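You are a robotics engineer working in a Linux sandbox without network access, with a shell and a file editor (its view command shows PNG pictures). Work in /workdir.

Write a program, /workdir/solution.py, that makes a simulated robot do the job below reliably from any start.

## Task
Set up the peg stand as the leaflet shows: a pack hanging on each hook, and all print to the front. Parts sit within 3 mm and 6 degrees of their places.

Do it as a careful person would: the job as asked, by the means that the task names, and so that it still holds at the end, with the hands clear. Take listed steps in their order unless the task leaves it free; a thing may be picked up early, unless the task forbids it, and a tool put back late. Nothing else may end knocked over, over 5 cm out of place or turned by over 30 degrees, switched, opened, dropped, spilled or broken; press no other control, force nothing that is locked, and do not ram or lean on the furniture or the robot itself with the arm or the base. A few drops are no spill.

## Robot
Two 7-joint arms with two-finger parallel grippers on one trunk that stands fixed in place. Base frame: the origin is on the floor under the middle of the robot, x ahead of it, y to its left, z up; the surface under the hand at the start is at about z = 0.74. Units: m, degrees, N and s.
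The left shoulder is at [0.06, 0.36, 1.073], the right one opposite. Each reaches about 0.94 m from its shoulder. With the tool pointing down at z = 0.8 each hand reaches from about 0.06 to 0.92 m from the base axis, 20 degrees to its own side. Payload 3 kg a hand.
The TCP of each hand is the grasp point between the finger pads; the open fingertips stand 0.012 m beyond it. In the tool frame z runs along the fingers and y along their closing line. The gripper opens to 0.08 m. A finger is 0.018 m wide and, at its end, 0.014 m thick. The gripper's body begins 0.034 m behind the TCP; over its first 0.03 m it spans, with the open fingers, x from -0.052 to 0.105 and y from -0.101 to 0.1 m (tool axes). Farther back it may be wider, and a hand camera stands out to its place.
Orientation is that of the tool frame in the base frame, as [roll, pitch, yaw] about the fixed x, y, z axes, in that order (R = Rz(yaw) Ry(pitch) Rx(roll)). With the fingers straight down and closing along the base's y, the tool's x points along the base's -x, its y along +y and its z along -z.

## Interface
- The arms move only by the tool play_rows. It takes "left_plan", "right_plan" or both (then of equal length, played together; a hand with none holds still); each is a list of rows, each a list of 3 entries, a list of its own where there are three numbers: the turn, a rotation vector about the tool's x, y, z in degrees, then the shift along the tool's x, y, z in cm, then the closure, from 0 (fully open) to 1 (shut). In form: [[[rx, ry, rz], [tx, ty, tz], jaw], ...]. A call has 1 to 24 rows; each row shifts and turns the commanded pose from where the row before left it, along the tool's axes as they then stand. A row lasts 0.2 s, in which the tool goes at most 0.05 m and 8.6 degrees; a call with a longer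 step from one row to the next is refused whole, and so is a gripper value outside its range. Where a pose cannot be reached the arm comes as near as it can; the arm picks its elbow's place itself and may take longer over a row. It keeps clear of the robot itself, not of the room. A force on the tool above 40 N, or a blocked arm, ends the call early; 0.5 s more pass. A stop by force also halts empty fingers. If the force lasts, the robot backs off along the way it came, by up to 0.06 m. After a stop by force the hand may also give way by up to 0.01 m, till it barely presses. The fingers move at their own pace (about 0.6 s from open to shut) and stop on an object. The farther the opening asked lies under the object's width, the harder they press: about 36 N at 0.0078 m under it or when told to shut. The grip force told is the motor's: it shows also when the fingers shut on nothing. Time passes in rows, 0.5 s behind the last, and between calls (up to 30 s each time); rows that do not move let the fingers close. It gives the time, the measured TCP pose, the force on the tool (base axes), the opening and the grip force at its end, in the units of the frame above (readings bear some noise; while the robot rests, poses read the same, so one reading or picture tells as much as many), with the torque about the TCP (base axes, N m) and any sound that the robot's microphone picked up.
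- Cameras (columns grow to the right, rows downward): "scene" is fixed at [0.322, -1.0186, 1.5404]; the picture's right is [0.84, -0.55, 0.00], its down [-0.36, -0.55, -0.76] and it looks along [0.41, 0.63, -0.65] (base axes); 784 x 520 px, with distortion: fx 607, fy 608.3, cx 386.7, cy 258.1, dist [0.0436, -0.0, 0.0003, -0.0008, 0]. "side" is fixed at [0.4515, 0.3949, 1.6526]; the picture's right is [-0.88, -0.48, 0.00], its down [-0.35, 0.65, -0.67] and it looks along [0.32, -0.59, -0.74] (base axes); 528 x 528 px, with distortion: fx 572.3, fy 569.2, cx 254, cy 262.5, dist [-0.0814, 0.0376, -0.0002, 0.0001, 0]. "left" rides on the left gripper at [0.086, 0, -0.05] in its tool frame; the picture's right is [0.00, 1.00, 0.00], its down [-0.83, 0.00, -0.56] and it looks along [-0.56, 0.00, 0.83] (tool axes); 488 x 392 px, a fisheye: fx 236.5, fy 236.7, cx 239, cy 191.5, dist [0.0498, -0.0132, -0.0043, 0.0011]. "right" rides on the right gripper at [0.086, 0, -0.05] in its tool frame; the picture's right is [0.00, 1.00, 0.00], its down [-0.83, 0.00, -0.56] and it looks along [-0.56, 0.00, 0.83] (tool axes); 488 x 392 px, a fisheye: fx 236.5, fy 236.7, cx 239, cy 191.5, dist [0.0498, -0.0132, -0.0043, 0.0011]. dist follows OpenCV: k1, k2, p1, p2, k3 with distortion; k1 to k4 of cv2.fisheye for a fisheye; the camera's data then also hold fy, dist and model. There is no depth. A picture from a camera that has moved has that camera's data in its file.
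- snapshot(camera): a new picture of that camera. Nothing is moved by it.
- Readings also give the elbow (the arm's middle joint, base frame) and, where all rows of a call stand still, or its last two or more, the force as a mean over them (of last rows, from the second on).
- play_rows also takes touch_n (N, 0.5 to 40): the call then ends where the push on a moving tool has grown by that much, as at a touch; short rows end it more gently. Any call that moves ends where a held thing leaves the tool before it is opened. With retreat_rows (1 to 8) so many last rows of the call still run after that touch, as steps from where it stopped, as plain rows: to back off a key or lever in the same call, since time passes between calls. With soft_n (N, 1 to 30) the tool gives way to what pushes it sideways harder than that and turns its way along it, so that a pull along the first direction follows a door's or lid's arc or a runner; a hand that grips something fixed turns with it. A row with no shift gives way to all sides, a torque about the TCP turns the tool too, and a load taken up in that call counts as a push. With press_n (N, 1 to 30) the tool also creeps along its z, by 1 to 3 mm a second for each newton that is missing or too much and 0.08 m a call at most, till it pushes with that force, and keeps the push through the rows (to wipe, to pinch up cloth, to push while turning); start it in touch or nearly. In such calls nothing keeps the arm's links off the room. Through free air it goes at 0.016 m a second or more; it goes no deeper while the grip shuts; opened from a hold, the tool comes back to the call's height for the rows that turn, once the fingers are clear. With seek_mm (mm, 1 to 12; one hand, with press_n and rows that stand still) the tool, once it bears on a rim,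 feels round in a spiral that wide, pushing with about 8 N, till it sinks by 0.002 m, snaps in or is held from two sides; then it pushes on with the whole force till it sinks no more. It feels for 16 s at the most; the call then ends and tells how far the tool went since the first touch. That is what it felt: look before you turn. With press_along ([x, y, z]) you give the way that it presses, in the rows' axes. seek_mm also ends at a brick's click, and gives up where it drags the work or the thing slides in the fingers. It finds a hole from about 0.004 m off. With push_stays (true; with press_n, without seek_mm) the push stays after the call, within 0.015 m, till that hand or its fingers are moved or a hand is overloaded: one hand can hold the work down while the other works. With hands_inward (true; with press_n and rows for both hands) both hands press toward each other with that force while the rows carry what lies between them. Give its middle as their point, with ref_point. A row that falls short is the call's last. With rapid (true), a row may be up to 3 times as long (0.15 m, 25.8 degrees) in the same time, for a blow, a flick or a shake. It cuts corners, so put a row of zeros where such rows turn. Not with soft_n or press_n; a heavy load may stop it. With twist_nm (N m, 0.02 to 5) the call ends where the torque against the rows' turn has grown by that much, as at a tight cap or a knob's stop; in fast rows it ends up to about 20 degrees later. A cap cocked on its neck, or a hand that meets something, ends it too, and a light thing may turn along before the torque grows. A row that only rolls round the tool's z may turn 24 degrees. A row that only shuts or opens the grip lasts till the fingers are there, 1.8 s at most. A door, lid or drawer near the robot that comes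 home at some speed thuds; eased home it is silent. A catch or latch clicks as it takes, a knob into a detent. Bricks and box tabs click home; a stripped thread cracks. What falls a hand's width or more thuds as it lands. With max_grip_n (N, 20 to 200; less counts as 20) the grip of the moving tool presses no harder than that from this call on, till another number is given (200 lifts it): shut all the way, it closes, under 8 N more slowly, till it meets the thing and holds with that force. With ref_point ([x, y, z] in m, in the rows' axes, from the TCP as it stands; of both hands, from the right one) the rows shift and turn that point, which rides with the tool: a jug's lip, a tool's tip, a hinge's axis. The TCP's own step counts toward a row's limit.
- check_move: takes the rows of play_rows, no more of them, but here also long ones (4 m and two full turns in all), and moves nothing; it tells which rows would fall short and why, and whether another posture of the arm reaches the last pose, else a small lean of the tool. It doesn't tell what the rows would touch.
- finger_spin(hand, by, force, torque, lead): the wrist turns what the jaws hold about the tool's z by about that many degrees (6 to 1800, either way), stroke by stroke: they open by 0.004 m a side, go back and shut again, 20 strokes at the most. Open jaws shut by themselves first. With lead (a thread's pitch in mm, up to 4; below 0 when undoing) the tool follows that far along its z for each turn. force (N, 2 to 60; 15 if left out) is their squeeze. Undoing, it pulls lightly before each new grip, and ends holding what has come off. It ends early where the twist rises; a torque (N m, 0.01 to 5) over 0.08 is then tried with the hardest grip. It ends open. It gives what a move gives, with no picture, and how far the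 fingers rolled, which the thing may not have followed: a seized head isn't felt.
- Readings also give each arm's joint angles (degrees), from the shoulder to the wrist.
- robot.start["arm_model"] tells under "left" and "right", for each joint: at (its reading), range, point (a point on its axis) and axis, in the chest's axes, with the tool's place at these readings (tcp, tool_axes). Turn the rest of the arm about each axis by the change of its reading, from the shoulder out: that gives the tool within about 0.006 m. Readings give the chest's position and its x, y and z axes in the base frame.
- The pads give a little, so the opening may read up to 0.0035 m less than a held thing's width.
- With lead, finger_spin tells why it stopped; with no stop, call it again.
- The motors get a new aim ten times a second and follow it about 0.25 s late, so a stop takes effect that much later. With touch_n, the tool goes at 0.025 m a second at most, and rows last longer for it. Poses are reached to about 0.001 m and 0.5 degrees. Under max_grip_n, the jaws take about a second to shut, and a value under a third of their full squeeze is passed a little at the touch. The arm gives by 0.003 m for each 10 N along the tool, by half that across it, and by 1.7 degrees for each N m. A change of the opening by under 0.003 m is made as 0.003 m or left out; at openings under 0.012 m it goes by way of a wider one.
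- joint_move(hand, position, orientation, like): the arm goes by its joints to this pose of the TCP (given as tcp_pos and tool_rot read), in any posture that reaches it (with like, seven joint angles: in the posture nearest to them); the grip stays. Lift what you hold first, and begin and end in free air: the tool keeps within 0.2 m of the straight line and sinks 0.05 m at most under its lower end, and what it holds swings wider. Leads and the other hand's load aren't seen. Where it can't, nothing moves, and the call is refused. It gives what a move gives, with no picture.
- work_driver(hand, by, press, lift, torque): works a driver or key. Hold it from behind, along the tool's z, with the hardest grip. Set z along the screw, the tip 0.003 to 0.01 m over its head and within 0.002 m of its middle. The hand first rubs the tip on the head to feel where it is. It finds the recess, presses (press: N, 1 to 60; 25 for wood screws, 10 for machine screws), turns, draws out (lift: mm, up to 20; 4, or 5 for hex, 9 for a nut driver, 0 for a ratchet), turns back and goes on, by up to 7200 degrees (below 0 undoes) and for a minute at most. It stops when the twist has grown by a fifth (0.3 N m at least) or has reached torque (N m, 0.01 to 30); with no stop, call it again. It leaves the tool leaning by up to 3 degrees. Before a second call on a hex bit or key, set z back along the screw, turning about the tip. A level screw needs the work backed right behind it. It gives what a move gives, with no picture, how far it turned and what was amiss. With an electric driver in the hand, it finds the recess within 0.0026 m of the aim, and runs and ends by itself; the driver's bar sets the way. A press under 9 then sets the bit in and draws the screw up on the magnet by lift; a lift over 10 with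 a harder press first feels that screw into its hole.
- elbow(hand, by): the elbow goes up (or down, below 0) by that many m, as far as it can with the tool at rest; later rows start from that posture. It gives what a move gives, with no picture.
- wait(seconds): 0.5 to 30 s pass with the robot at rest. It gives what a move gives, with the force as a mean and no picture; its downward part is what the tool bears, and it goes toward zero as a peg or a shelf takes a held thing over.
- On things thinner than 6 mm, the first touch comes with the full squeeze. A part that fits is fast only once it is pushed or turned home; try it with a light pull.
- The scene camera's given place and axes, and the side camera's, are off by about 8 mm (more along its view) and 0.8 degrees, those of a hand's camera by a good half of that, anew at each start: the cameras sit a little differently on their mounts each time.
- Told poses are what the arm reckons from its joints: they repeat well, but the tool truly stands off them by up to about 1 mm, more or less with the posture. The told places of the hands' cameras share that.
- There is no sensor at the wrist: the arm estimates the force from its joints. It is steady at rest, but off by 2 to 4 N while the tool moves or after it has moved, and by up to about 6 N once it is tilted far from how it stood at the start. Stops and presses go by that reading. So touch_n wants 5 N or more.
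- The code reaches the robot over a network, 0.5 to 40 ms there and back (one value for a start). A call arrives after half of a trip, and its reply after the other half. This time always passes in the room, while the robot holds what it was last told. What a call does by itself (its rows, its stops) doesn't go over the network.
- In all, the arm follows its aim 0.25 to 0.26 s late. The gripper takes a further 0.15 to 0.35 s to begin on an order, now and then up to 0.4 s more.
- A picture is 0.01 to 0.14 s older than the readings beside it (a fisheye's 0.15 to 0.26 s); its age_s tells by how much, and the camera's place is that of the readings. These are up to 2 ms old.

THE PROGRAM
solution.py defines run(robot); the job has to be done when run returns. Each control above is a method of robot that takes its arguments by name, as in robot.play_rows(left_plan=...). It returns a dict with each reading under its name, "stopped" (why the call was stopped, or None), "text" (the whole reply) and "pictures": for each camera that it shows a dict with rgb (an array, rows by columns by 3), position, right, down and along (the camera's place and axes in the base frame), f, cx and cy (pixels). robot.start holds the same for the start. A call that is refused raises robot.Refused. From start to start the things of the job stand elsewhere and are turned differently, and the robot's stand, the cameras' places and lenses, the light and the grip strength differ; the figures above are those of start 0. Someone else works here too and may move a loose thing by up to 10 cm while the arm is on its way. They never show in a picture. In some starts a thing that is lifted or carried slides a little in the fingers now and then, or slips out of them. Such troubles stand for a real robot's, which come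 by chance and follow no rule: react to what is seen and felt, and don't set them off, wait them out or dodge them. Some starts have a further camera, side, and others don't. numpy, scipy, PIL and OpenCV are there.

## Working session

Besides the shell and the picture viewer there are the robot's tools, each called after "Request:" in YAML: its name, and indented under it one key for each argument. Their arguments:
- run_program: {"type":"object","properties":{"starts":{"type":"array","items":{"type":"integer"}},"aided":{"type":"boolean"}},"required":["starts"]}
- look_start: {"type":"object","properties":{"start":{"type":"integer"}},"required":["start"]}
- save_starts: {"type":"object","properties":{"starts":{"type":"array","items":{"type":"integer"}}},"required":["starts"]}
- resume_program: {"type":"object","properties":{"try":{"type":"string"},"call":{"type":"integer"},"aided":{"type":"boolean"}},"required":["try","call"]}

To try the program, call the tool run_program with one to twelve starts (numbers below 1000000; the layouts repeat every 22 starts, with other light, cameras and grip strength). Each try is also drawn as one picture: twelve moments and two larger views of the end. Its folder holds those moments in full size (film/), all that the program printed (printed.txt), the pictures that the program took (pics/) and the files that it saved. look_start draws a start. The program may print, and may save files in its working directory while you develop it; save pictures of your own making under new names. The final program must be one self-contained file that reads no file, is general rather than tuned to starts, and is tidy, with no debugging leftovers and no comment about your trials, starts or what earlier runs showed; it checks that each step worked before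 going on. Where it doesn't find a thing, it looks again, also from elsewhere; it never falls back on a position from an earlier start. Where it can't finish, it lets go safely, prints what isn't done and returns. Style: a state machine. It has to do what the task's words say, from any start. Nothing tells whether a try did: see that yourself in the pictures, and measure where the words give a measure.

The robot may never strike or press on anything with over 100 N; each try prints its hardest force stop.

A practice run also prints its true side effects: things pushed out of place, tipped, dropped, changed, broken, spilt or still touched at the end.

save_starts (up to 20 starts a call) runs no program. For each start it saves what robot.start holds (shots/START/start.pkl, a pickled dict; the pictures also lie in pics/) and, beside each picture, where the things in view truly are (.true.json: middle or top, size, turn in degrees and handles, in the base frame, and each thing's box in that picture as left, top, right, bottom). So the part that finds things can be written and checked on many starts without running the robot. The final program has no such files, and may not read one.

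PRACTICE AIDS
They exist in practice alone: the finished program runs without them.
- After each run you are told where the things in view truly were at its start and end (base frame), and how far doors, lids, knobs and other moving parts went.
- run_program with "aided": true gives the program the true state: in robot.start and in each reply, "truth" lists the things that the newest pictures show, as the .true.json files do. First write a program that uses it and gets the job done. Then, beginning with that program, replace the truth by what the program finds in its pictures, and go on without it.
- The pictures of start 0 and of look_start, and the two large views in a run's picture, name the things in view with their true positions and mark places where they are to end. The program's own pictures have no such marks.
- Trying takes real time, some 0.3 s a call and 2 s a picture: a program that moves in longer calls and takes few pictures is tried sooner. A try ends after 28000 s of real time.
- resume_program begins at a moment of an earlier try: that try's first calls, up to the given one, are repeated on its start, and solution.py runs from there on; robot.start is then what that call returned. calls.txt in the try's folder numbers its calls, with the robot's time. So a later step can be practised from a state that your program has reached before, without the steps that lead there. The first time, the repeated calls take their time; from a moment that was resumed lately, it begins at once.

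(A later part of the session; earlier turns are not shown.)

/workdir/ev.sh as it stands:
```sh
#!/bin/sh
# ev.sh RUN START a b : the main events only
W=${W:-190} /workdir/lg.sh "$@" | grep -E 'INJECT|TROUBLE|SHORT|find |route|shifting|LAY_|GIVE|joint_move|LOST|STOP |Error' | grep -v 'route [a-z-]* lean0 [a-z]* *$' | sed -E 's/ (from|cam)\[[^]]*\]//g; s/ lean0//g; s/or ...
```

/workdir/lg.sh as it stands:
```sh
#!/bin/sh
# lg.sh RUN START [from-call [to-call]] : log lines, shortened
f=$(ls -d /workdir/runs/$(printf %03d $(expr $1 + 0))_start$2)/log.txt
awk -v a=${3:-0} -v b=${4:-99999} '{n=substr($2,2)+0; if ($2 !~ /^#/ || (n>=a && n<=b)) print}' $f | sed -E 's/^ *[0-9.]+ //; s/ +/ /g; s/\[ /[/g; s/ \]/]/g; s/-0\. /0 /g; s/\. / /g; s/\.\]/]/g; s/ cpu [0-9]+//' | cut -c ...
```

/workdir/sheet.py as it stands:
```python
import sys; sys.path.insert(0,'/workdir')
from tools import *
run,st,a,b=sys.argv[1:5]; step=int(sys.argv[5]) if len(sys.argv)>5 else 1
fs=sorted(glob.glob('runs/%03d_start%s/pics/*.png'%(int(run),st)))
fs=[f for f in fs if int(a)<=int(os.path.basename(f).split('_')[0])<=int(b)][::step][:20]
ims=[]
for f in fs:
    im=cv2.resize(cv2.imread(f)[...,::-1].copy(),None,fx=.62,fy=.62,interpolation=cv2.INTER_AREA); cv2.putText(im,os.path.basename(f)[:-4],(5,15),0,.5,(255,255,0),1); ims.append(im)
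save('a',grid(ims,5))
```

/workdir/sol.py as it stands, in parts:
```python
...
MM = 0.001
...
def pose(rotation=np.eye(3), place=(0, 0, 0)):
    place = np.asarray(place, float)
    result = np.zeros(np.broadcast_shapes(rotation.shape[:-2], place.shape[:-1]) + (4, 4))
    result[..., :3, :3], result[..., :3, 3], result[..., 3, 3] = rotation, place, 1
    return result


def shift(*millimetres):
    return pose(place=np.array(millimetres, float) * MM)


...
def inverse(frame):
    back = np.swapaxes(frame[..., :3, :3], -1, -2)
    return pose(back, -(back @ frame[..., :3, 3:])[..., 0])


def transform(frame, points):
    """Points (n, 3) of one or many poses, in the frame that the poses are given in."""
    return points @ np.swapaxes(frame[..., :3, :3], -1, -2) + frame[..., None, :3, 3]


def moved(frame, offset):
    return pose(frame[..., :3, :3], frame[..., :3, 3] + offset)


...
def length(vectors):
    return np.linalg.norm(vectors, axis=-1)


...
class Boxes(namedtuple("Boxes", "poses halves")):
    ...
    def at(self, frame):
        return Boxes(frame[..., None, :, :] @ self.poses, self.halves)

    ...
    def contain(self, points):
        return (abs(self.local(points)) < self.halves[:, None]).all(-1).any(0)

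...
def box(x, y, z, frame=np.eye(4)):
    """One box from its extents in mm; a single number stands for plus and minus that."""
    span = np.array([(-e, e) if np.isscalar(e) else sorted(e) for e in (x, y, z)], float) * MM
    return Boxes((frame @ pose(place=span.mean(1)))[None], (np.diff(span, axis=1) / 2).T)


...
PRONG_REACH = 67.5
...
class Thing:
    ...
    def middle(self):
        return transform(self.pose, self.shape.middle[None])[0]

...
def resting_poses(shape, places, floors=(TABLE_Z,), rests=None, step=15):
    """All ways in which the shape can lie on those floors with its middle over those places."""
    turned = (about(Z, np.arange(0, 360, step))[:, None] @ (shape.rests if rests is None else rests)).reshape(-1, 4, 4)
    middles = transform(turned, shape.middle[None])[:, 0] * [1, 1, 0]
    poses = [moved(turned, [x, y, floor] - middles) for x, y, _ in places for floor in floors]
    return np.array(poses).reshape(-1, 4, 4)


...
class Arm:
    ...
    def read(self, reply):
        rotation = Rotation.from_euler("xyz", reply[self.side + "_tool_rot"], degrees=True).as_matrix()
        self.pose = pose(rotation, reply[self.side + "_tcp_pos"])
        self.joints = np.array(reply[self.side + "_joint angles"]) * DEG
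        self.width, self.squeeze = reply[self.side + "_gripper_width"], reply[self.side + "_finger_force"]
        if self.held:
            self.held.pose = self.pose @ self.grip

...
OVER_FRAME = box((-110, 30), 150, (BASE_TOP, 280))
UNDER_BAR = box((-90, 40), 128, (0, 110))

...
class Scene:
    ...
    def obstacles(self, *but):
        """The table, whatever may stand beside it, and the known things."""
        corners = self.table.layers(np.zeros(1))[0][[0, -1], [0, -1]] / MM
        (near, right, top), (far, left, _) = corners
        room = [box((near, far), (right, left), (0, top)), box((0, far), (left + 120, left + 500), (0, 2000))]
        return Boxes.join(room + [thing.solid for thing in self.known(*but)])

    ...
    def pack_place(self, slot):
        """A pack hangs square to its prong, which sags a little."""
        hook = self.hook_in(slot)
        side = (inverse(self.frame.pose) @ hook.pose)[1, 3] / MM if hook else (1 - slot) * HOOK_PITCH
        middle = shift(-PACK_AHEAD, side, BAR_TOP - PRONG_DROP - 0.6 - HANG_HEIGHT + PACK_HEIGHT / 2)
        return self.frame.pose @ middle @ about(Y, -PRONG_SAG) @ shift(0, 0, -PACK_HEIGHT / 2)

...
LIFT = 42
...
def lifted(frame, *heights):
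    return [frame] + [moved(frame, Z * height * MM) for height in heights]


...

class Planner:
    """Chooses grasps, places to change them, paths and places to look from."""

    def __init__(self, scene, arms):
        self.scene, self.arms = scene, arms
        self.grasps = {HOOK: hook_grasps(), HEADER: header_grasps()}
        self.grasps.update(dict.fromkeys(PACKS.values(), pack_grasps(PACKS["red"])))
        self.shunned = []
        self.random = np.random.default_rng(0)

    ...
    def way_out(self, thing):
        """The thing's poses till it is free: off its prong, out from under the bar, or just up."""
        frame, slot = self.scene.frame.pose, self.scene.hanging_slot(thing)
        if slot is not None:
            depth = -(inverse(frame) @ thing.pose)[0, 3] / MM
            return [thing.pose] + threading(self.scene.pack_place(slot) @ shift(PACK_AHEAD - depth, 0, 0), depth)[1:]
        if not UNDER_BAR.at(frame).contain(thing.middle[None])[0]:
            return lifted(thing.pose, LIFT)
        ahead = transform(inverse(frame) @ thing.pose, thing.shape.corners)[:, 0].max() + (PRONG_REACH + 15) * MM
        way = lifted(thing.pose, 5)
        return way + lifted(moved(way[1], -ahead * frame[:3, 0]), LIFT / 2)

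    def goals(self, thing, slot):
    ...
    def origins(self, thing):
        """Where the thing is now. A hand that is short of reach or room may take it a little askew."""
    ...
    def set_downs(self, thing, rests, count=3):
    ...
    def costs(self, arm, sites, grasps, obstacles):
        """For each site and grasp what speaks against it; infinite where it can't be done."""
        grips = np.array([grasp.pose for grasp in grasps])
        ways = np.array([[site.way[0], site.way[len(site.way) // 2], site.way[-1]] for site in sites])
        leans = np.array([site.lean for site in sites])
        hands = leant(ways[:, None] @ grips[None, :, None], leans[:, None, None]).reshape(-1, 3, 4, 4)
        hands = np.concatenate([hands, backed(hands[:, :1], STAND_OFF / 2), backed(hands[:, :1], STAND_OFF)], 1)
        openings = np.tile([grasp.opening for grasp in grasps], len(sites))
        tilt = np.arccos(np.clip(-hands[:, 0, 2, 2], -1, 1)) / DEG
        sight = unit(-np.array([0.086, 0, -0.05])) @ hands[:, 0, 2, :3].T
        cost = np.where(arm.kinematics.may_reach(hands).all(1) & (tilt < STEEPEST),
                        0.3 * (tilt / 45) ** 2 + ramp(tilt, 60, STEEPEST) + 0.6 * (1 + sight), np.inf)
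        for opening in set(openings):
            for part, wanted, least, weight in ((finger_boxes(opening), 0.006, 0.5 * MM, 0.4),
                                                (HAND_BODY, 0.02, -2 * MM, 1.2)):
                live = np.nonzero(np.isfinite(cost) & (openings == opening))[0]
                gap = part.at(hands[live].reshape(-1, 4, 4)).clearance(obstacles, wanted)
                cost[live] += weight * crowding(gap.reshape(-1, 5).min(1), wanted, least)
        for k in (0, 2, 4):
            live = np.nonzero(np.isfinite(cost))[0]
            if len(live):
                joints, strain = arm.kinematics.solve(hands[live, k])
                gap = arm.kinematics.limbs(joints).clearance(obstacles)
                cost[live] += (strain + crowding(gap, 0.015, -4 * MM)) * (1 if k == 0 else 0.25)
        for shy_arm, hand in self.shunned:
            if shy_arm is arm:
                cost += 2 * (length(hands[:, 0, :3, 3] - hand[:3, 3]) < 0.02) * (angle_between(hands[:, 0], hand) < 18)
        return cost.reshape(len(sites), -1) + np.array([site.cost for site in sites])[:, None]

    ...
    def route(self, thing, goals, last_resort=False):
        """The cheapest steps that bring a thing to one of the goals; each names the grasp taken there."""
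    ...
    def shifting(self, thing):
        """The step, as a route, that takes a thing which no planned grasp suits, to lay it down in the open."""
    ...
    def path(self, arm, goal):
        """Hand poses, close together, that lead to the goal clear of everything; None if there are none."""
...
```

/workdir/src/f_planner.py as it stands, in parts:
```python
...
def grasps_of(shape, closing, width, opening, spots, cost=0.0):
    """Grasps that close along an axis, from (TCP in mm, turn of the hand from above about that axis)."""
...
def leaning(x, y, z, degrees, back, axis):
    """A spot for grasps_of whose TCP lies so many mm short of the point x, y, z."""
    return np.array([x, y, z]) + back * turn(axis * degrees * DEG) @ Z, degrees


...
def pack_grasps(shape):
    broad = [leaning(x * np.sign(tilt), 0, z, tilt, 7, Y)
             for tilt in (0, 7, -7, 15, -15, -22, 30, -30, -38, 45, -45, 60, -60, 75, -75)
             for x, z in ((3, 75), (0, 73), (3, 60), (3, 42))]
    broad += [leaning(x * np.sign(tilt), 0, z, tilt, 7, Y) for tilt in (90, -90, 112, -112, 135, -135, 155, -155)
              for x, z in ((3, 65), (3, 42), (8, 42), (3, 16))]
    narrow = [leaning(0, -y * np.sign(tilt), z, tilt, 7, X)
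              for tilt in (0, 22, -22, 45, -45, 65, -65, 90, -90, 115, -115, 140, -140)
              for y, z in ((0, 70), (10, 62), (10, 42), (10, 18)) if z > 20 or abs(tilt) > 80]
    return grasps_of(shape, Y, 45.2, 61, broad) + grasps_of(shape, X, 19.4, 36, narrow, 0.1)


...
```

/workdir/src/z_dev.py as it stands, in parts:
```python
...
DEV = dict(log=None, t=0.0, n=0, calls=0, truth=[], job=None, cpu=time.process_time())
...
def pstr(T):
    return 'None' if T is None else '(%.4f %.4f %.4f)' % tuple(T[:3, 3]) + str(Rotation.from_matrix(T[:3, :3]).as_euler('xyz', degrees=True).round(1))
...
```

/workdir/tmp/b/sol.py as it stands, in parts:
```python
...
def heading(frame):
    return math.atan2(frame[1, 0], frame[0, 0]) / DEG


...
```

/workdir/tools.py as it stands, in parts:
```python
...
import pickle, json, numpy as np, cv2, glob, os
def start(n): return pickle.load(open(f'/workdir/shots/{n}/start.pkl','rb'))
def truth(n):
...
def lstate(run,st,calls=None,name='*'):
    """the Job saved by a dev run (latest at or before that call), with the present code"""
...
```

```bash
cd /workdir && sed -n 246,259p src/f_planner.py >/dev/null; cat > tmp/e.py <<'EOF'
import sys; sys.path.insert(0,'/workdir'); from ed import *
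sub('e_scene.py','UNDER_BAR = box((-90, 40), 128, (0, 110))','UNDER_BAR = box((-80, 25), 128, (0, 110))')
sub('f_planner.py','''        if not UNDER_BAR.at(frame).contain(thing.middle[None])[0]:
            return lifted(thing.pose, LIFT)
        ahead = transform(inverse(frame) @ thing.pose, thing.shape.corners)[:, 0].max() + (PRONG_REACH + 15) * MM
''','''        corners = transform(inverse(frame) @ thing.pose, thing.shape.corners)
        if not UNDER_BAR.contain(corners).any():
            return lifted(thing.pose, LIFT)
        ahead = corners[:, 0].max() + (PRONG_REACH + 15) * MM
''')
sub('f_planner.py','''class Planner:
''','''def stations(way, count):
    """So many poses at even distances along a way."""
    places = np.array(way)[:, :3, 3]
    gone = np.r_[0, np.cumsum(length(np.diff(places, axis=0)))]
    even = np.column_stack([np.interp(np.linspace(0, gone[-1], count), gone, column) for column in places.T])
    return moved(way[0], even - places[0])


class Planner:
''')
sub('f_planner.py','''        ways = np.array([[site.way[0], site.way[len(site.way) // 2], site.way[-1]] for site in sites])
''','''        count = 9 if len(sites[0].way) > 3 else 3
        ways = np.array([stations(site.way, count) for site in sites])
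''')
sub('f_planner.py','''.reshape(-1, 3, 4, 4)''','''.reshape(-1, count, 4, 4)''')
sub('f_planner.py','''gap.reshape(-1, 5).min(1)''','''gap.reshape(-1, count + 2).min(1)''')
sub('f_planner.py','''        for k in (0, 2, 4):
''','''        for k in (0, count - 1, -1):
''')
EOF
python tmp/e.py && ./build.sh && cat > t_hang.py <<'EOF'
from tools import *
import sol as S, time
run,st,call,slot=map(int,sys.argv[1:5])
m,job=lstate(run,st,call,'plan'); sc=job.scene; p=sc.packs[slot]
for depth in (11,15,20,25,30,42,55):
    p.pose=sc.pack_place(slot)@S.shift(35-depth,0,0); t=time.time()
    print(depth,end=' '); r=job.planner.route(p,job.planner.goals(p,slot)) or job.planner.shifting(p)
EOF
python t_hang.py 39 101 227 0 | cut -c1-250; python t_hang.py 39 101 313 1 | cut -c1-250
```

```text
11    0.0 #0    route NONE
   0.0 #0    shifting None
15    0.0 #0    route origin lean0 right y[-6  0 81] from[-37   0  93] cam[9 0 4] | prong lean0 right 
20    0.0 #0    route origin lean0 right y[-6  0 81] from[-37   0  93] cam[9 0 4] | prong lean0 right 
25    0.0 #0    route origin lean0 right y[-5  0 82] from[-26   0  97] cam[10  0  3] | prong lean0 right 
30    0.0 #0    route origin lean0 right y[-5  0 82] from[-26   0  97] cam[10  0  3] | prong lean0 right 
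42    0.0 #0    route origin lean0 right y[-5  0 82] from[-26   0  97] cam[10  0  3] | prong lean0 right 
55    0.0 #0    route origin lean0 right y[-5  0 82] from[-26   0  97] cam[10  0  3] | prong lean0 right 
11    0.0 #0    route origin lean0 right y[-6  0 81] from[-37   0  93] cam[9 0 4] | prong lean0 right 
15    0.0 #0    route origin lean0 right y[-6  0 81] from[-37   0  93] cam[9 0 4] | prong lean0 right 
20    0.0 #0    route origin lean0 right y[-5  0 82] from[-26   0  97] cam[10  0  3] | prong lean0 right 
25    0.0 #0    route origin lean0 right y[-5  0 82] from[-26   0  97] cam[10  0  3] | prong lean0 right 
30    0.0 #0    route origin lean0 right y[-5  0 82] from[-26   0  97] cam[10  0  3] | prong lean0 right 
42    0.0 #0    route origin lean0 right y[-5  0 82] from[-26   0  97] cam[10  0  3] | prong lean0 right 
55    0.0 #0    route origin lean0 right y[-5  0 82] from[-26   0  97] cam[10  0  3] | prong lean0 right 
```

```bash
cd /workdir && cat > tmp/e.py <<'EOF'
import sys; sys.path.insert(0,'/workdir'); from ed import *
sub('f_planner.py','''    return grasps_of(shape, Y, 45.2, 61, broad) + grasps_of(shape, X, 19.4, 36, narrow, 0.1)
''','''    off_the_bar = [leaning(-9, 0, 75, tilt, 7, Y) for tilt in (-15, -22, -30)]
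    return (grasps_of(shape, Y, 45.2, 61, broad) + grasps_of(shape, X, 19.4, 36, narrow, 0.1)
            + grasps_of(shape, Y, 45.2, 61, off_the_bar, 2))
''')
EOF
python tmp/e.py && ./build.sh && sed -i 's/for depth in (11,15,20,25,30,42,55)/for depth in (8,10,13,20)/' t_hang.py && python t_hang.py 39 101 227 0 | cut -c1-250; python t_hang.py 39 105 280 0 | cut -c1-250; cat build.sh; cat > src/x_fresh.py <<'EOF'

# ---- practice: take the cameras from a saved state, and find the things anew
_load0 = load_state
def load_state(blob, robot):
    job = _load0(blob, robot); DEV['job'] = job
    for th in job.scene.parts: th.pose = th.last_pose = th.carrier = None
    for a in job.skills.arms:
        a.held = None; a.read(robot.start); a.aim = a.pose; a.closure = float(np.clip(1 - a.width / 0.08, 0, 1))
    job.task = None; job.counts.clear()
    return job
RESUME = (RESUME[0], 'survey', RESUME[2])
EOF
```

```text
8    0.0 #0    route NONE
   0.0 #0    shifting None
10    0.0 #0    route origin lean0 right y[-12   0  81] from[-37   0  93] cam[9 0 4] | prong lean0 right 
13    0.0 #0    route origin lean0 right y[-12   0  81] from[-37   0  93] cam[9 0 4] | prong lean0 right 
20    0.0 #0    route origin lean0 right y[-6  0 81] from[-37   0  93] cam[9 0 4] | prong lean0 right 
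8    0.0 #0    route NONE
   0.0 #0    shifting None
10    0.0 #0    route origin lean0 right y[-12   0  81] from[-37   0  93] cam[9 0 4] | prong lean0 right 
13    0.0 #0    route origin lean0 right y[-12   0  81] from[-37   0  93] cam[9 0 4] | prong lean0 right 
20    0.0 #0    route origin lean0 right y[-6  0 81] from[-37   0  93] cam[9 0 4] | prong lean0 right 
#!/bin/sh
# build.sh [dev [extra.py ...] | final | resume STATEFILE [extra.py ...]]
cd /workdir; cat src/[a-h]_*.py > sol.py
m=$1; [ -n "$1" ] && shift
if [ "$m" = dev ]; then cat sol.py src/z_dev.py "$@" > solution.py
elif [ "$m" = resume ]; then f=$1; shift; cat sol.py src/z_dev.py "$@" > solution.py
  python3 -c "
import base64,sys,os
f='$f'; _,n,st=os.path.basename(f)[:-4].split('_',2)
print('RESUME = (%r, %r, %d)'%(base64.b64encode(open(f,'rb').read()).decode(),st,int(n)))" >> solution.py
elif [ "$m" = final ]; then cp sol.py solution.py; fi
```

```bash
cd /workdir && cat > tmp/t.py <<'EOF'
import sys; sys.path.insert(0,'/workdir')
from tools import *
import sol as S
for st,call in ((101,227),(105,280)):
  m,job=lstate(39,st,call,'plan'); sc=job.scene; p=sc.packs[0]; pl=job.planner
  for depth in (7,9):
    p.pose=sc.pack_place(0)@S.shift(35-depth,0,0); out=[]
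    for x in (-9,-12,-14):
      for z in (75,):
        for tilt in (-7,-15,-22,-30,-38):
            g=m.grasps_of(p.shape,m.Y,45.2,61,[m.leaning(x,0,z,tilt,7,m.Y)])
            if g:
                c=min(pl.costs(a,pl.origins(p),g,sc.obstacles(p)).min() for a in pl.arms)
                if np.isfinite(c): out.append('%d/%d:%.1f(+%.1f)'%(x,tilt,c,g[0].cost))
    print(st,depth,*out)
EOF
python tmp/t.py
```

```text
101 7 -12/-22:2.6(+0.9) -14/-22:2.0(+1.0)
101 9 -9/-22:3.6(+0.6) -12/-22:2.0(+0.9) -14/-15:4.9(+1.0) -14/-22:2.7(+1.0)
105 7 -12/-22:2.4(+0.9) -14/-22:1.8(+1.0)
105 9 -9/-22:3.6(+0.6) -12/-22:1.8(+0.9) -14/-15:5.2(+1.0) -14/-22:2.4(+1.0)
```

```bash
cd /workdir && cat > tmp/e.py <<'EOF'
import sys; sys.path.insert(0,'/workdir'); from ed import *
sub('f_planner.py','''[leaning(-9, 0, 75, tilt, 7, Y) for tilt in (-15, -22, -30)]''','''[leaning(x, 0, 75, -22, 7, Y) for x in (-8, -11.5)]''')
EOF
python tmp/e.py && ./build.sh resume runs/039_start101/state_0227_plan.bin && cat src/x_fresh.py >> solution.py && echo ok
```

```text
ok
```

Request:
resume_program:
  try: "038_start101"
  call: 303
  aided: true

```text
start 101: the program ran to its end; ended at 1513 s after 588 calls; force stops 0; side effects: none; picture: runs/040_start101/film.png
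truly, at the start (base frame, m): display hook middle [0.68, 0.165, 0.785], turned -90.0 degrees; pack of hair pins middle [0.811, -0.478, 0.793], turned 90.0 degrees; display hook middle [0.68, 0.1, 0.785], turned -90.0 degrees; pack of hair ties middle [0.62, -0.14, 0.793], turned 62.0 degrees; display hook middle [0.68, 0.035, 0.785], turned -90.0 degrees; pack of hair clips middle [0.652, -0.55, 0.793], turned 1.0 degrees; header board middle [0.845, 0.13, 0.781], turned -90.0 degrees; peg stand frame middle [0.76, -0.2, 0.848], turned -90.0 degrees
truly, at the end (base frame, m): display hook middle [0.77, -0.114, 0.899], turned -90.0 degrees; pack of hair pins middle [0.765, -0.115, 0.839], turned -91.0 degrees; display hook middle [0.77, -0.199, 0.899], turned -90.0 degrees; pack of hair ties middle [0.765, -0.199, 0.839], turned -90.0 degrees; display hook middle [0.77, -0.284, 0.899], turned -90.0 degrees; pack of hair clips middle [0.766, -0.284, 0.839], turned -90.0 degrees; header board middle [0.798, -0.2, 0.975], turned -90.0 degrees
PICK: the red pack has moved
PUT: the blue pack slipped out of the fingers
HAND_OVER: the right arm was stopped: stopped in row 13 (left hand): the held thing left the tool; the commanded pose is now the measured one
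RECOVER: the header slipped out of the fingers
PUT: the header slipped out of the fingers
PICK: the header has moved
PUT: the header slipped out of the fingers
HAND_OVER: the header has slid in the fingers
The stand is set up.
```

```bash
cd /workdir && grep -v "measure" runs/040_start101/log.txt | sed -n 2,34p | cut -c8-200; echo ...; ./ev.sh 40 101 | tail -n +14 | cut -c1-170
```

```text
#246    move left 11 (0.5800 0.0800 1.0500)[180.   0. 165.] [ 0.9  0.4 -1.6  0.2  0.   0.1] q [ 19   9  10 111  -2  61  15]
#254    find header [64, 65, 66, 67, 68, 69, 70, 71] [1.87]  (0.8449 0.1296 0.7456)[-0. -0. -0.] ERR [-0.1 -0.4 -0.4] yaw -0.0 tilt 0.0/0
#254    find red pack [64, 65, 66, 67, 68, 69, 70, 71] [1.38, 1.38, 1.05] DIM (0.7833 -0.1273 0.8821)[177.5  -1.9   9.6] ERR [  0.5  -0.3 -17.9] yaw -0.4 tilt 176.8/1
#254    find blue pack [64, 65, 66, 67, 68, 69, 70, 71] [1.56, 1.56, 1.56]  (0.5952 -0.4110 0.7403)[ 0.   0.1 89.6] ERR [0.3 0.1 0.3] yaw -0.4 tilt 0.1/0
#254    find yellow pack [64, 65, 66, 67, 68, 69, 70, 71] [1.64, 1.64, 1.63]  (0.6511 -0.5498 0.7404)[ 0.   0.2 90.3] ERR [-0.9  0.4  0.4] yaw -0.7 tilt 0.2/0
#254    find hook [64, 65, 66, 67, 68, 69, 70, 71] [0.97, 0.72, 0.69] DIM (0.8004 -0.1998 0.9051)[-0.4 -1.2  0.1] ERR [ 0.5 -0.9 -0.5] yaw 0.1 tilt 1.2/0
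#254    find hook [64, 65, 66, 67, 68, 69, 70, 71] [0.85, 0.67, 0.16]  None 
#254    find hook [64, 65, 66, 67, 68, 69, 70, 71] [0.83, 0.52, 0.29]  None 
#261    find hook [64, 65, 66, 67, 68, 69, 70, 71, 72, 73] [1.05, 0.99, 0.15] DIM (0.8001 -0.1997 0.9054)[-0.2 -0.7 -0.4] ERR [ 0.1 -0.5  0.1] yaw -0.4 tilt 0.7/0
#267    find red pack [64, 65, 66, 67, 68, 69, 70, 71, 72, 73, 74, 75] [1.4, 1.4, 1.02]  (0.7847 -0.1291 0.7946)[-0.3  0.5  9.9] ERR [0.1 0.2 0.6] yaw -0.1 tilt 0.6/1
#267 CHOOSE None cpu 32
#267 SEARCH ('hook', 2) cpu 32
#267 SURVEY ('hook', 2) cpu 32
#292    find hook [76, 77, 78, 79, 80, 81, 82, 83] [0.82, 0.74, 0.38]  None 
#292    find hook [76, 77, 78, 79, 80, 81, 82, 83] [0.83, 0.79, 0.2]  None 
#292 CHOOSE ('hook', 2) cpu 43
#292 SEARCH ('hook', 2) cpu 43
#292 SURVEY ('hook', 2) cpu 43
#318    find hook [84, 85, 86, 87, 88, 89, 90, 91] [0.82, 0.09, 0.06]  None 
#318    find hook [84, 85, 86, 87, 88, 89, 90, 91] [0.86, 0.78, 0.25]  None 
#318 CHOOSE ('hook', 2) cpu 54
#318 SEARCH ('hook', 2) cpu 54
#318 SURVEY ('hook', 2) cpu 54
#332    SHORT right (0.7600 -0.7300 1.1200)[-180.   -0. -105.] [-32.4   6.8  -7.2   0.4   0.6 -14.1] q [-33.  58.  16.  23. -13. 101. -87.] other (0.4204 0.3306 1.0999)[-179.9   -0.1 -180. ] ['
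#341    SHORT left (0.7000 -0.1300 1.1000)[ 180.    0. -160.] [-30.1  22.1  -0.8  -0.1   0.1   0.1] q [ 41.  56. -13.  27.  11.  97.  55.] other (0.4214 -0.4991 1.0995)[180.   -0.2 180. ] ['lef
#341    find hook [92, 93, 94, 95, 96, 97] [0.96, 0.94, 0.26] DIM (0.7993 -0.1256 0.9171)[-7.5 -2.8  0.2] ERR [-0.4 -0.3  4.7] yaw 0.2 tilt 8.0/8
#341    find hook [92, 93, 94, 95, 96, 97] [0.96, 0.31, 0.29] DIM (0.7999 -0.2849 0.9055)[ 0.4 -0.3 -0.8] ERR [-0.1 -0.5  0.4] yaw -0.8 tilt 0.5/1
#348    find hook [92, 93, 94, 95, 96, 97, 98, 99] [1.15, 0.37, 0.3] DIM (0.7995 -0.1262 0.9126)[-6.8 -1.7  0.2] ERR [-0.3 -0.9  0.7] yaw 0.2 tilt 7.0/8
#354    find hook [92, 93, 94, 95, 96, 97, 98, 99, 100, 101] [1.0, 0.11, 0.11] DIM (0.7999 -0.2842 0.9053)[ 0.9 -0.2  0.8] ERR [-0.  -0.5  0.1] yaw 0.8 tilt 0.9/1
#354 CHOOSE ('hook', 2) cpu 72
#354 PLAN ('hook', 0) cpu 72
#354    route origin lean0 right x[ 0  2 22] from[  0 -50  87] cam[0 9 5] | bar lean0 right 
#354 PICK ('hook', 0) cpu 72
...
#332 SHORT R (0.760 -0.730 1.120)[-180 0 -105] [-32.4 6.8 -7.2 0.4 0.6 -14.1] q [-33 58 16 23 -13 101 -87] other (0.420 0.330 1.099)[-179.9 -0.1 -180] ['right hand out of
#341 SHORT L (0.700 -0.130 1.100)[180 0 -160] [-30.1 22.1 -0.8 -0.1 0.1 0.1] q [41 56 -13 27 11 97 55] other (0.421 -0.499 1.099)[180 -0.2 180] ['left hand out of reach, 
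#341 find hook [92, 93, 94, 95, 96, 97] [0.96, 0.94, 0.26] DIM (0.799 -0.125 0.917)[-7.5 -2.8 0.2] ERR [-0.4 -0.3 4.7] yaw 0.2 tilt 8.0/8
#341 find hook [92, 93, 94, 95, 96, 97] [0.96, 0.31, 0.29] DIM (0.799 -0.284 0.905)[0.4 -0.3 -0.8] ERR [-0.1 -0.5 0.4] yaw -0.8 tilt 0.5/1
#348 find hook [92, 93, 94, 95, 96, 97, 98, 99] [1.15, 0.37, 0.3] DIM (0.799 -0.126 0.912)[-6.8 -1.7 0.2] ERR [-0.3 -0.9 0.7] yaw 0.2 tilt 7.0/8
#354 find hook [92, 93, 94, 95, 96, 97, 98, 99, 100, 101] [1.0, 0.11, 0.11] DIM (0.799 -0.284 0.905)[0.9 -0.2 0.8] ERR [0 -0.5 0.1] yaw 0.8 tilt 0.9/1
#354 route o R x[0 2 22] | bar R 
#404 route o R y[-14 0 81] | prong R 
#410 TROUBLE the red pack has moved
#417 route o R y[-11 0 81] | prong R 
#456 route o R y[-5 0 82] | prong R 
#473 STOP R  19 (right hand): the held thing L the tool F [0.7, -0.5, 0.3] []
#474 LOST blue pack (0.618 -0.282 0.796)[-8.2 19.2 -177.4]
#474 TROUBLE the blue pack slipped out of the fingers
#484 find blue pack [134, 135, 136] [1.97, 1.97, 1.48] (0.560 -0.280 0.750)[-84.1 89.7 49.2] ERR [-0.2 0.1 0.3] yaw -83.8 tilt 90.0/90
#484 route o R y[-7 0 81] | prong R 
#529 route o R y[-5 0 82] | prong R 
#572 route o L x[0 126 64] | HO (0.615 0.100 0.905)[0 0 0] R x[0 0 68] | posts R 
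#575 joint_move R [-21 -30 0 144 0 66 -21] -> [-20.5, -29.7, -0.4, 143.8, -0.5, 66.0, -20.8] None
#591 route HO (0.615 0.100 0.905)[0 0 0] R x[0 0 68] | posts R 
#593 STOP R  13 (left hand): the held thing L the tool F [-2.1, -0.4, 1.4] ['heard: thud']
#593 TROUBLE the R arm was stopped:  13 (left hand): the held thing L the tool
#596 LOST header (0.615 0.100 0.905)[-0.2 0.1 -0.1]
#596 TROUBLE the header slipped out of the fingers
#607 find header [164, 165, 166] [1.8, 1.8, 1.8] (0.615 0.103 0.739)[0 -0.2 -0.1] ERR [0.4 0.7 -0.3] yaw -0.1 tilt 0.2/0
#607 route o R x[0 0 66] | posts R 
#625 STOP R  10 (right hand): the held thing L the tool F [-0.7, 1.7, -1.5] ['heard: thud']
#626 LOST header (0.649 -0.135 0.938)[-1.1 -0.2 0.4]
#626 TROUBLE the header slipped out of the fingers
#635 find header [170, 171, 172] [1.83, 1.82, 1.82] (0.647 -0.102 0.739)[0.1 -0.3 0.9] ERR [-0.6 -0.1 -0.1] yaw -0.1 tilt 0.3/0
#635 route o R x[0 25 64] | posts R 
#647 TROUBLE the header has moved
#654 route o R x[0 -70 64] | posts R 
#671 STOP R  7 (right hand): the held thing L the tool F [-2.3, 0.3, 0.6] ['heard: thud']
#672 LOST header (0.657 -0.184 0.947)[-0.6 -0.2 -0.1]
#672 TROUBLE the header slipped out of the fingers
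#682 find header [181, 182, 183] [1.85, 1.85, 1.85] (0.648 -0.166 0.742)[-0.2 70.9 -0.3] ERR [-0.2 -0.2 1.3] yaw -0.3 tilt 70.9/71
#682 route NONE
#691 LOST header (0.596 -0.136 0.742)[-0.2 70.9 -0.3]
#701 find header [185, 186, 187] [1.94, 1.94, 1.93] (0.603 -0.139 0.741)[-3.8 89.6 -4.3] ERR [-1.1 0 0.2] yaw -3.3 tilt 89.6/90
#701 route o R z[-12 105 35] | HO (0.595 -0.024 1.015)[0 45 90] L x[0 25 64] | HO (0.6150 0.1000 0.90
#716 route HO (0.595 -0.024 1.015)[0 45 90] L x[0 25 64] | HO (0.615 0.100 0.905)[0 0 0] R x[0 -70 68] | post
#739 route HO (0.615 0.100 0.905)[0 0 0] R x[0 -70 68] | posts R 
#748 TROUBLE the header has slid in the fingers
#753 route HO (0.595 0.000 1.005)[0 0 0] R x[0 -70 66] | posts R 
```

View /workdir/runs/038_start105/film.png

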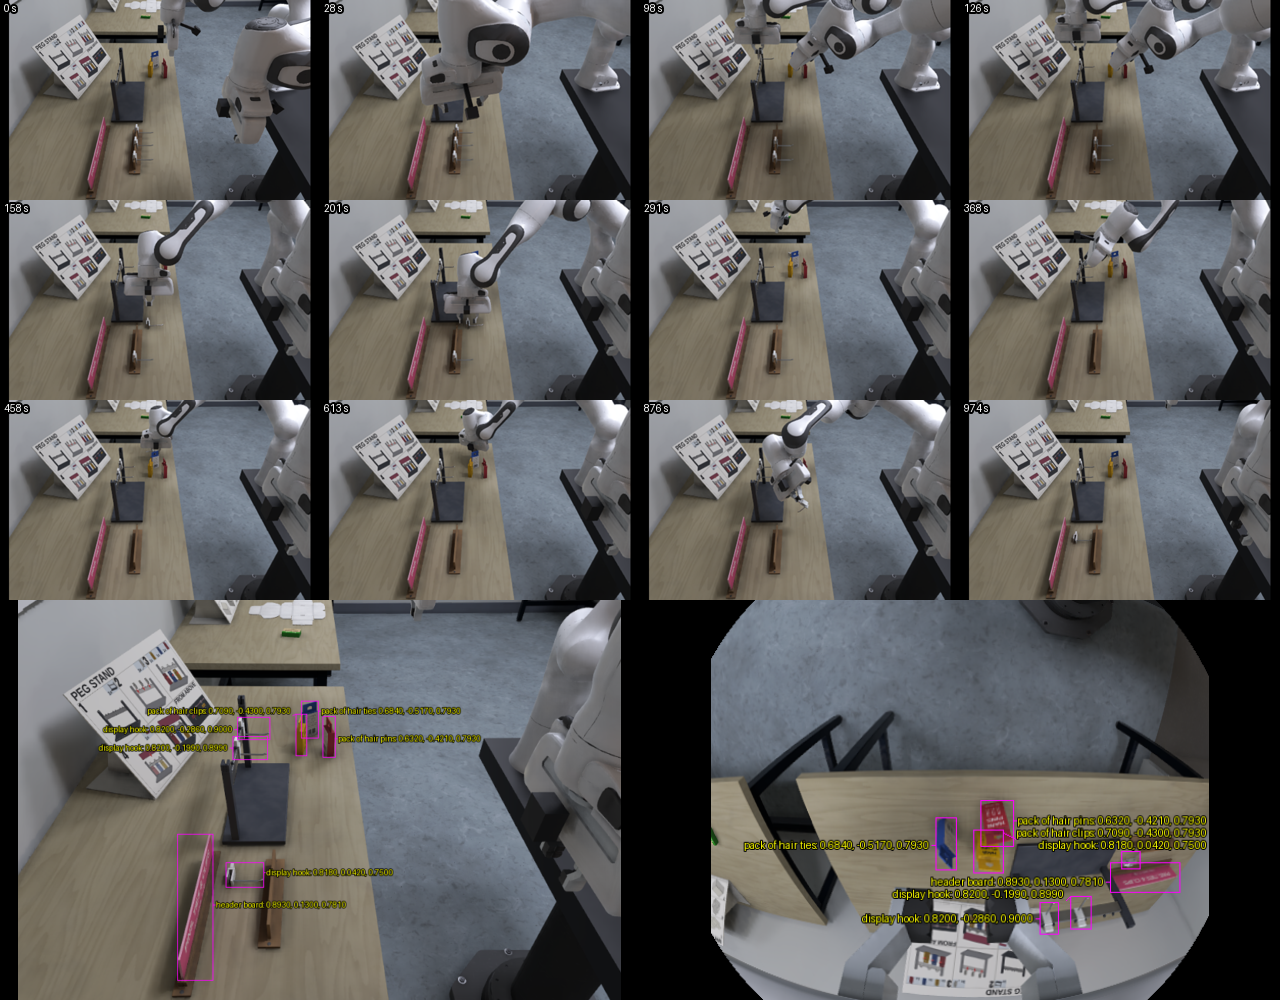

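```bash
cd /workdir && ls runs/038_start105/pics | grep png | sed 's/.png//' | sed -n 38,130p | tr '\n' ' '; python sheet.py 38 105 150 500 4
```

```text
157_right 161_right 166_right 170_right 174_right 187_right 190_right 194_right 200_right 204_right 208_right 217_right 219_left 221_right 223_left 226_right 228_left 233_right 235_left 240_right 242_left 246_right 248_left 255_right 259_right 263_right 276_right 279_right 282_right 288_right 292_right 296_right 307_right 310_right 313_right 319_right 323_right 327_right 336_right 339_right 342_right 348_right 352_right 356_right 367_right 370_right 373_right 379_right 383_right 387_right 398_left 401_left 404_left 411_right 415_right 419_right 427_right 430_right 434_right 440_right 444_right 448_right 457_right 459_left 463_left 467_left 471_left 485_left 488_left 491_left 494_left 497_left 500_left 503_left 
```

View /workdir/tmp/a.png

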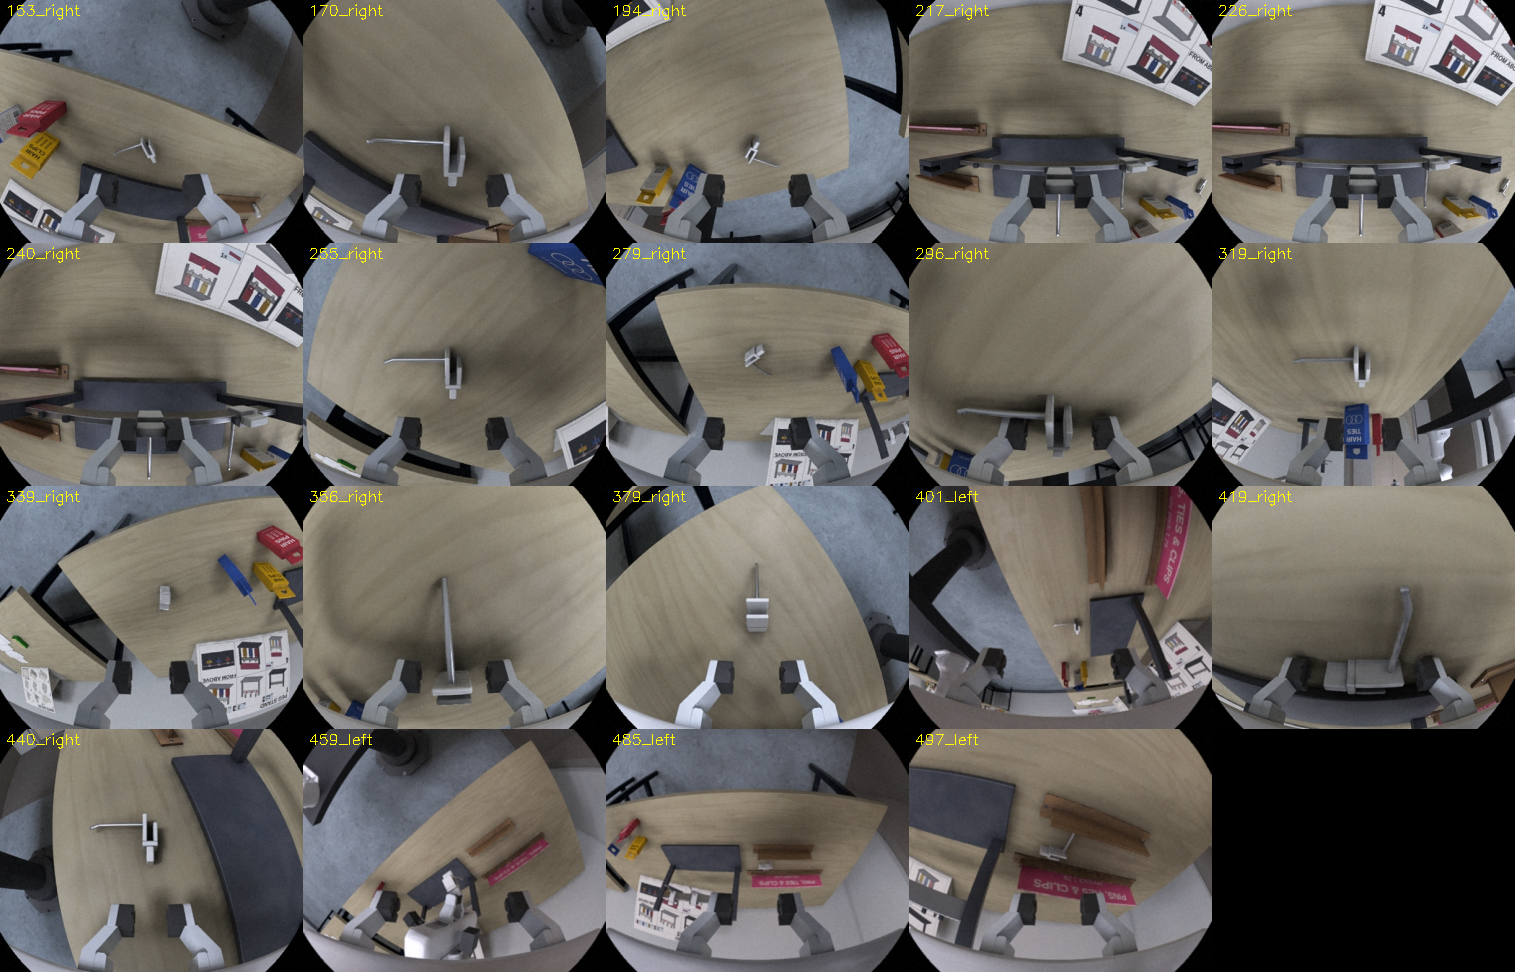

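```bash
cd /workdir && ls runs/039_start105/state_*plan* | head -6 | tr '\n' ' '; cat t_fall4.py; cat > tmp/t.py <<'EOF'
import sys; sys.path.insert(0,'/workdir')
from tools import *
import sol as S, time
m,job=lstate(39,105,160,'plan'); sc=job.scene; pl=job.planner; h=job.task.thing; print(job.task.slot, h.carrier)
for a in pl.arms: a.held=None
h.carrier=None
for spot in ((0.66,-0.7),(0.63,-0.2)):
  for k in (1,2,3,4):
    h.pose=S.resting_poses(h.shape,[np.r_[spot,0.74]],rests=h.shape.rests[k:k+1],step=30)[2]; t=time.time()
    print(spot,k,end=' '); pl.route(h,pl.goals(h,0))
EOF
python tmp/t.py | sed -E 's/ (from|cam)\[[^]]*\]//g' | cut -c1-220
```

```text
runs/039_start105/state_0026_plan.bin runs/039_start105/state_0043_plan.bin runs/039_start105/state_0073_plan.bin runs/039_start105/state_0090_plan.bin runs/039_start105/state_0120_plan.bin runs/039_start105/state_0138_plan.bin """t_fall3.py kind seed n : things in random rests on the table/base; route, else shift + lay aside + route"""
import sys; sys.path.insert(0,'/workdir')
from tools import *
import time
kind=sys.argv[1]; rng=np.random.default_rng(int(sys.argv[2])); N=int(sys.argv[3]); C={}
def jobfor(run,st,slot):
    if (run,st,slot) not in C:
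        for f in sorted(glob.glob(rundir(run,st)+'state_*_plan.bin')):
            S,job=lstate(run,st,int(f.split('state_')[1][:4]),'plan')
            if kind in job.task.thing.name and job.task.slot==slot and not job.task.thing.carrier: break
        C[run,st,slot]=S,job
    return C[run,st,slot]
n={}; MODE=sys.argv[4]
def desc(r): return '-'.join(s.site.kind[:4]+s.arm.side[0] for s in r)
for k in range(N):
    run,st=[(16,'1'),(16,'2'),(17,'12'),(17,'9')][rng.integers(4)]; slot=None if kind=='header' else int(rng.integers(3))
    S,job=jobfor(run,st,slot); S.DEV['job']=job; S.DEV['log']=open('/dev/null','w'); th=job.task.thing; sc=job.scene; pl=job.planner
    for arm in job.skills.arms: arm.pose=S.PARKED[arm.side]; arm.joints=arm.kinematics.solve(arm.pose[None])[0][0]; arm.held=None
    th.carrier=None; F=sc.frame.pose[:3,3]
    while True:
        ri=rng.integers(len(th.shape.rests)); p=F+[rng.uniform(-.24,-.04),rng.uniform(-.15,.42),0]
        P=S.about(S.Z,rng.uniform(0,360))@th.shape.rests[ri]; mid=S.transform(P,th.shape.middle[None])[0]
        ok=False
        for z in (S.TABLE_Z+.0003,S.TABLE_Z+.0125):
            th.pose=S.moved(P,np.r_[p[:2]-mid[:2],z]); g=th.solid.clearance(S.Boxes.join(t.solid for t in sc.known(th)))[0]
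            if g>0 and (z<S.TABLE_Z+.005 or g<.002 and sc.is_over_frame(th)): ok=True; break
        if ok and sc.table.margin(th.middle)>.02 and not (kind=='hook' and ri==0): break

    t=time.time(); txt='%d %s:%s slot %s rest %d rel %s'%(k,run,st,slot,ri,((th.middle-F)*1e3).round()[:2]); res=''
    for rounds in range(4):
        r=pl.route(th,pl.goals(*job.task),rounds>=2)
        if r: res+='route'; txt+=' '+desc(r); break
        d=pl.shifting(th)
        if not d: res+='NONE'; break
        d=d[0]; arm=d.arm; arm.grasp=d.grasp; arm.width=d.grasp.width; th.pose=d.site.way[-1]; arm.pose=th.pose@d.grasp.pose; arm.hold(th)
        L=pl.lay_downs(arm); arm.held=th.carrier=None; arm.pose=S.PARKED[arm.side]; arm.width=.08
        if not L: res+='NOLAY'; break
        th.pose=S.moved(L[0].way[0],-.002*S.Z); th.pose=sc.settled(th) if sc.settled(th) is not None else th.pose; res+='shift-'; txt+=' shift%s w%.0f->%s'%(arm.side[0],d.grasp.width*1e3,th.middle[:2].round(2))
    n[res]=n.get(res,0)+1; print(txt,res,'%.0fs'%(time.time()-t),flush=True)
print(n)
0 <devsol.Arm object at 0x7efbf5f44b90>
(0.66, -0.7) 1    0.0 #0    route NONE
(0.66, -0.7) 2    0.0 #0    route origin lean0 right y[-9  0 17] | table (0.6767 -0.6905 0.7473)[120.  90.   0.] right y[-9  0 17] | rack lean0 right x[ 0 -5 22] | bar lean0 right 
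(0.66, -0.7) 3    0.0 #0    route NONE
(0.66, -0.7) 4    0.0 #0    route origin lean0 right x[  0 -14  -6] | table (0.6731 -0.6884 0.7499)[-90.   0. 150.] right x[ 0 -9 22] | rack lean0 right x[ 0 -5 22] | bar lean0 right 
(0.63, -0.2) 1    0.0 #0    route NONE
(0.63, -0.2) 2    0.0 #0    route origin lean0 right y[-9  0 17] | table (0.7017 -0.6655 0.7473)[120.  90.   0.] right y[-9  0 17] | rack lean0 right x[ 0 -5 22] | bar lean0 right 
(0.63, -0.2) 3    0.0 #0    route NONE
(0.63, -0.2) 4    0.0 #0    route origin lean0 right x[ 0 -9 22] | rack lean0 right x[ 0 -5 22] | bar lean0 right 
```

```bash
cd /workdir && cat > tmp/t.py <<'EOF'
import sys; sys.path.insert(0,'/workdir')
from tools import *
import sol as S, time
m,job=lstate(39,105,160,'plan'); sc=job.scene; pl=job.planner; h=job.task.thing
for a in pl.arms: a.held=None
h.carrier=None
h.pose=S.resting_poses(h.shape,[np.r_[0.63,-0.2,0.74]],rests=h.shape.rests[3:4],step=30)[2]
G=pl.grasps[h.shape]; ob=sc.obstacles(h); print(len(G),'rack',m.pstr(sc.rack.pose))
def tilt(g): return int(round(np.degrees(np.arccos(-g.pose[2,2]))))
def d(g): return 'xyz'[abs(g.pose[:3,1]).argmax()]+'%+d'%(tilt(g)*np.sign(-g.pose[0,2]-g.pose[1,2]+1e-9))
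sites=[s for s in pl.set_downs(h,h.shape.rests[2:],1) if s.kind=='rack']+pl.goals(h,0)+pl.origins(h)
for s in sites:
  for a in pl.arms:
    c=pl.costs(a,[s],G,ob)[0]; print(s.kind,m.pstr(s.way[0])[:17],round(m.heading(s.way[0])),a.side,*sorted({d(g) for g,x in zip(G,c) if np.isfinite(x)},key=lambda s:(s[0],int(s[1:]))))
EOF
python tmp/t.py | cut -c1-220
```

```text
188 rack (0.7603 0.1001 0.7402)[-0.   0.2 -0.1]
rack (0.7604 0.0351 0. 0 left
rack (0.7604 0.0351 0. 0 right x-20 x-10 y-68 y-60 y-50 y-45 y-40 y-30 y-20 y-10
rack (0.7604 0.0351 0. 180 left
rack (0.7604 0.0351 0. 180 right x+10 x+20 y+10 y+20 y+30 y+40 y+45 y+50 y+60 y+68
rack (0.7605 0.1001 0. 0 left y+10
rack (0.7605 0.1001 0. 0 right x-45 x-40 x-30 y-68 y-60 y-50 y-45 y-40 y-30 y-20
rack (0.7605 0.1001 0. 180 left y-10
rack (0.7605 0.1001 0. 180 right x+30 x+40 x+45 y+20 y+30 y+40 y+45 y+50 y+60 y+68
rack (0.7606 0.1651 0. 0 left y+10
rack (0.7606 0.1651 0. 0 right x-60 y-68 y-60 y-50 y-45 y-40
rack (0.7606 0.1651 0. 180 left y-10
rack (0.7606 0.1651 0. 180 right x+60 y+40 y+45 y+50 y+60 y+68
bar (0.8510 -0.1156 0 0 left
bar (0.8510 -0.1156 0 0 right x-40 y-50
origin (0.6377 -0.1995 0 60 left
origin (0.6377 -0.1995 0 60 right x+68 x+90 x+112 x+135
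```

```bash
cd /workdir && cat >> tmp/t.py <<'EOF'
print('----')
def d(g): 
    k=abs(g.pose[:3,1]).argmax(); w=-g.pose[:3,2]
    return 'xyz'[k]+'%+d'%round(np.degrees([np.arctan2(w[1],w[2]),np.arctan2(w[0],w[2]),np.arctan2(w[1],-w[0])][k]))
print(*sorted({d(g) for g in G if d(g)[0]=='z'}))
for k in (0,1,2,3,4):
    sites=[s for s in pl.set_downs(h,h.shape.rests[k:k+1],2) if s.kind=='table']
    c=np.minimum(*[pl.costs(a,sites,G,ob).min(0) for a in pl.arms])
    print(k,*sorted({d(g) for g,x in zip(G,c) if np.isfinite(x)},key=lambda s:(s[0],int(s[1:]))))
EOF
python tmp/t.py | sed -n '/----/,$p' | cut -c1-250
```

```text
----

0 x-68 x-60 x-50 x-45 x-40 x-30 x-20 x-10 x+0 x+10 x+20 x+30 x+40 x+45 x+50 x+60 x+68 y-68 y-60 y-50 y-45 y-40 y-30 y-20 y-10 y+0 y+10 y+20 y+30 y+40 y+45 y+50 y+60 y+68
1 y-180 y-158 y+90 y+112 y+135 y+158
2 y-135 y-68 y-60 y-45
3 x+40 x+45 x+50 x+60 x+68 x+90 x+112 x+135
4 x-135 x-112 x-90 x-68 x-60 x-50 x-45 x-40
```

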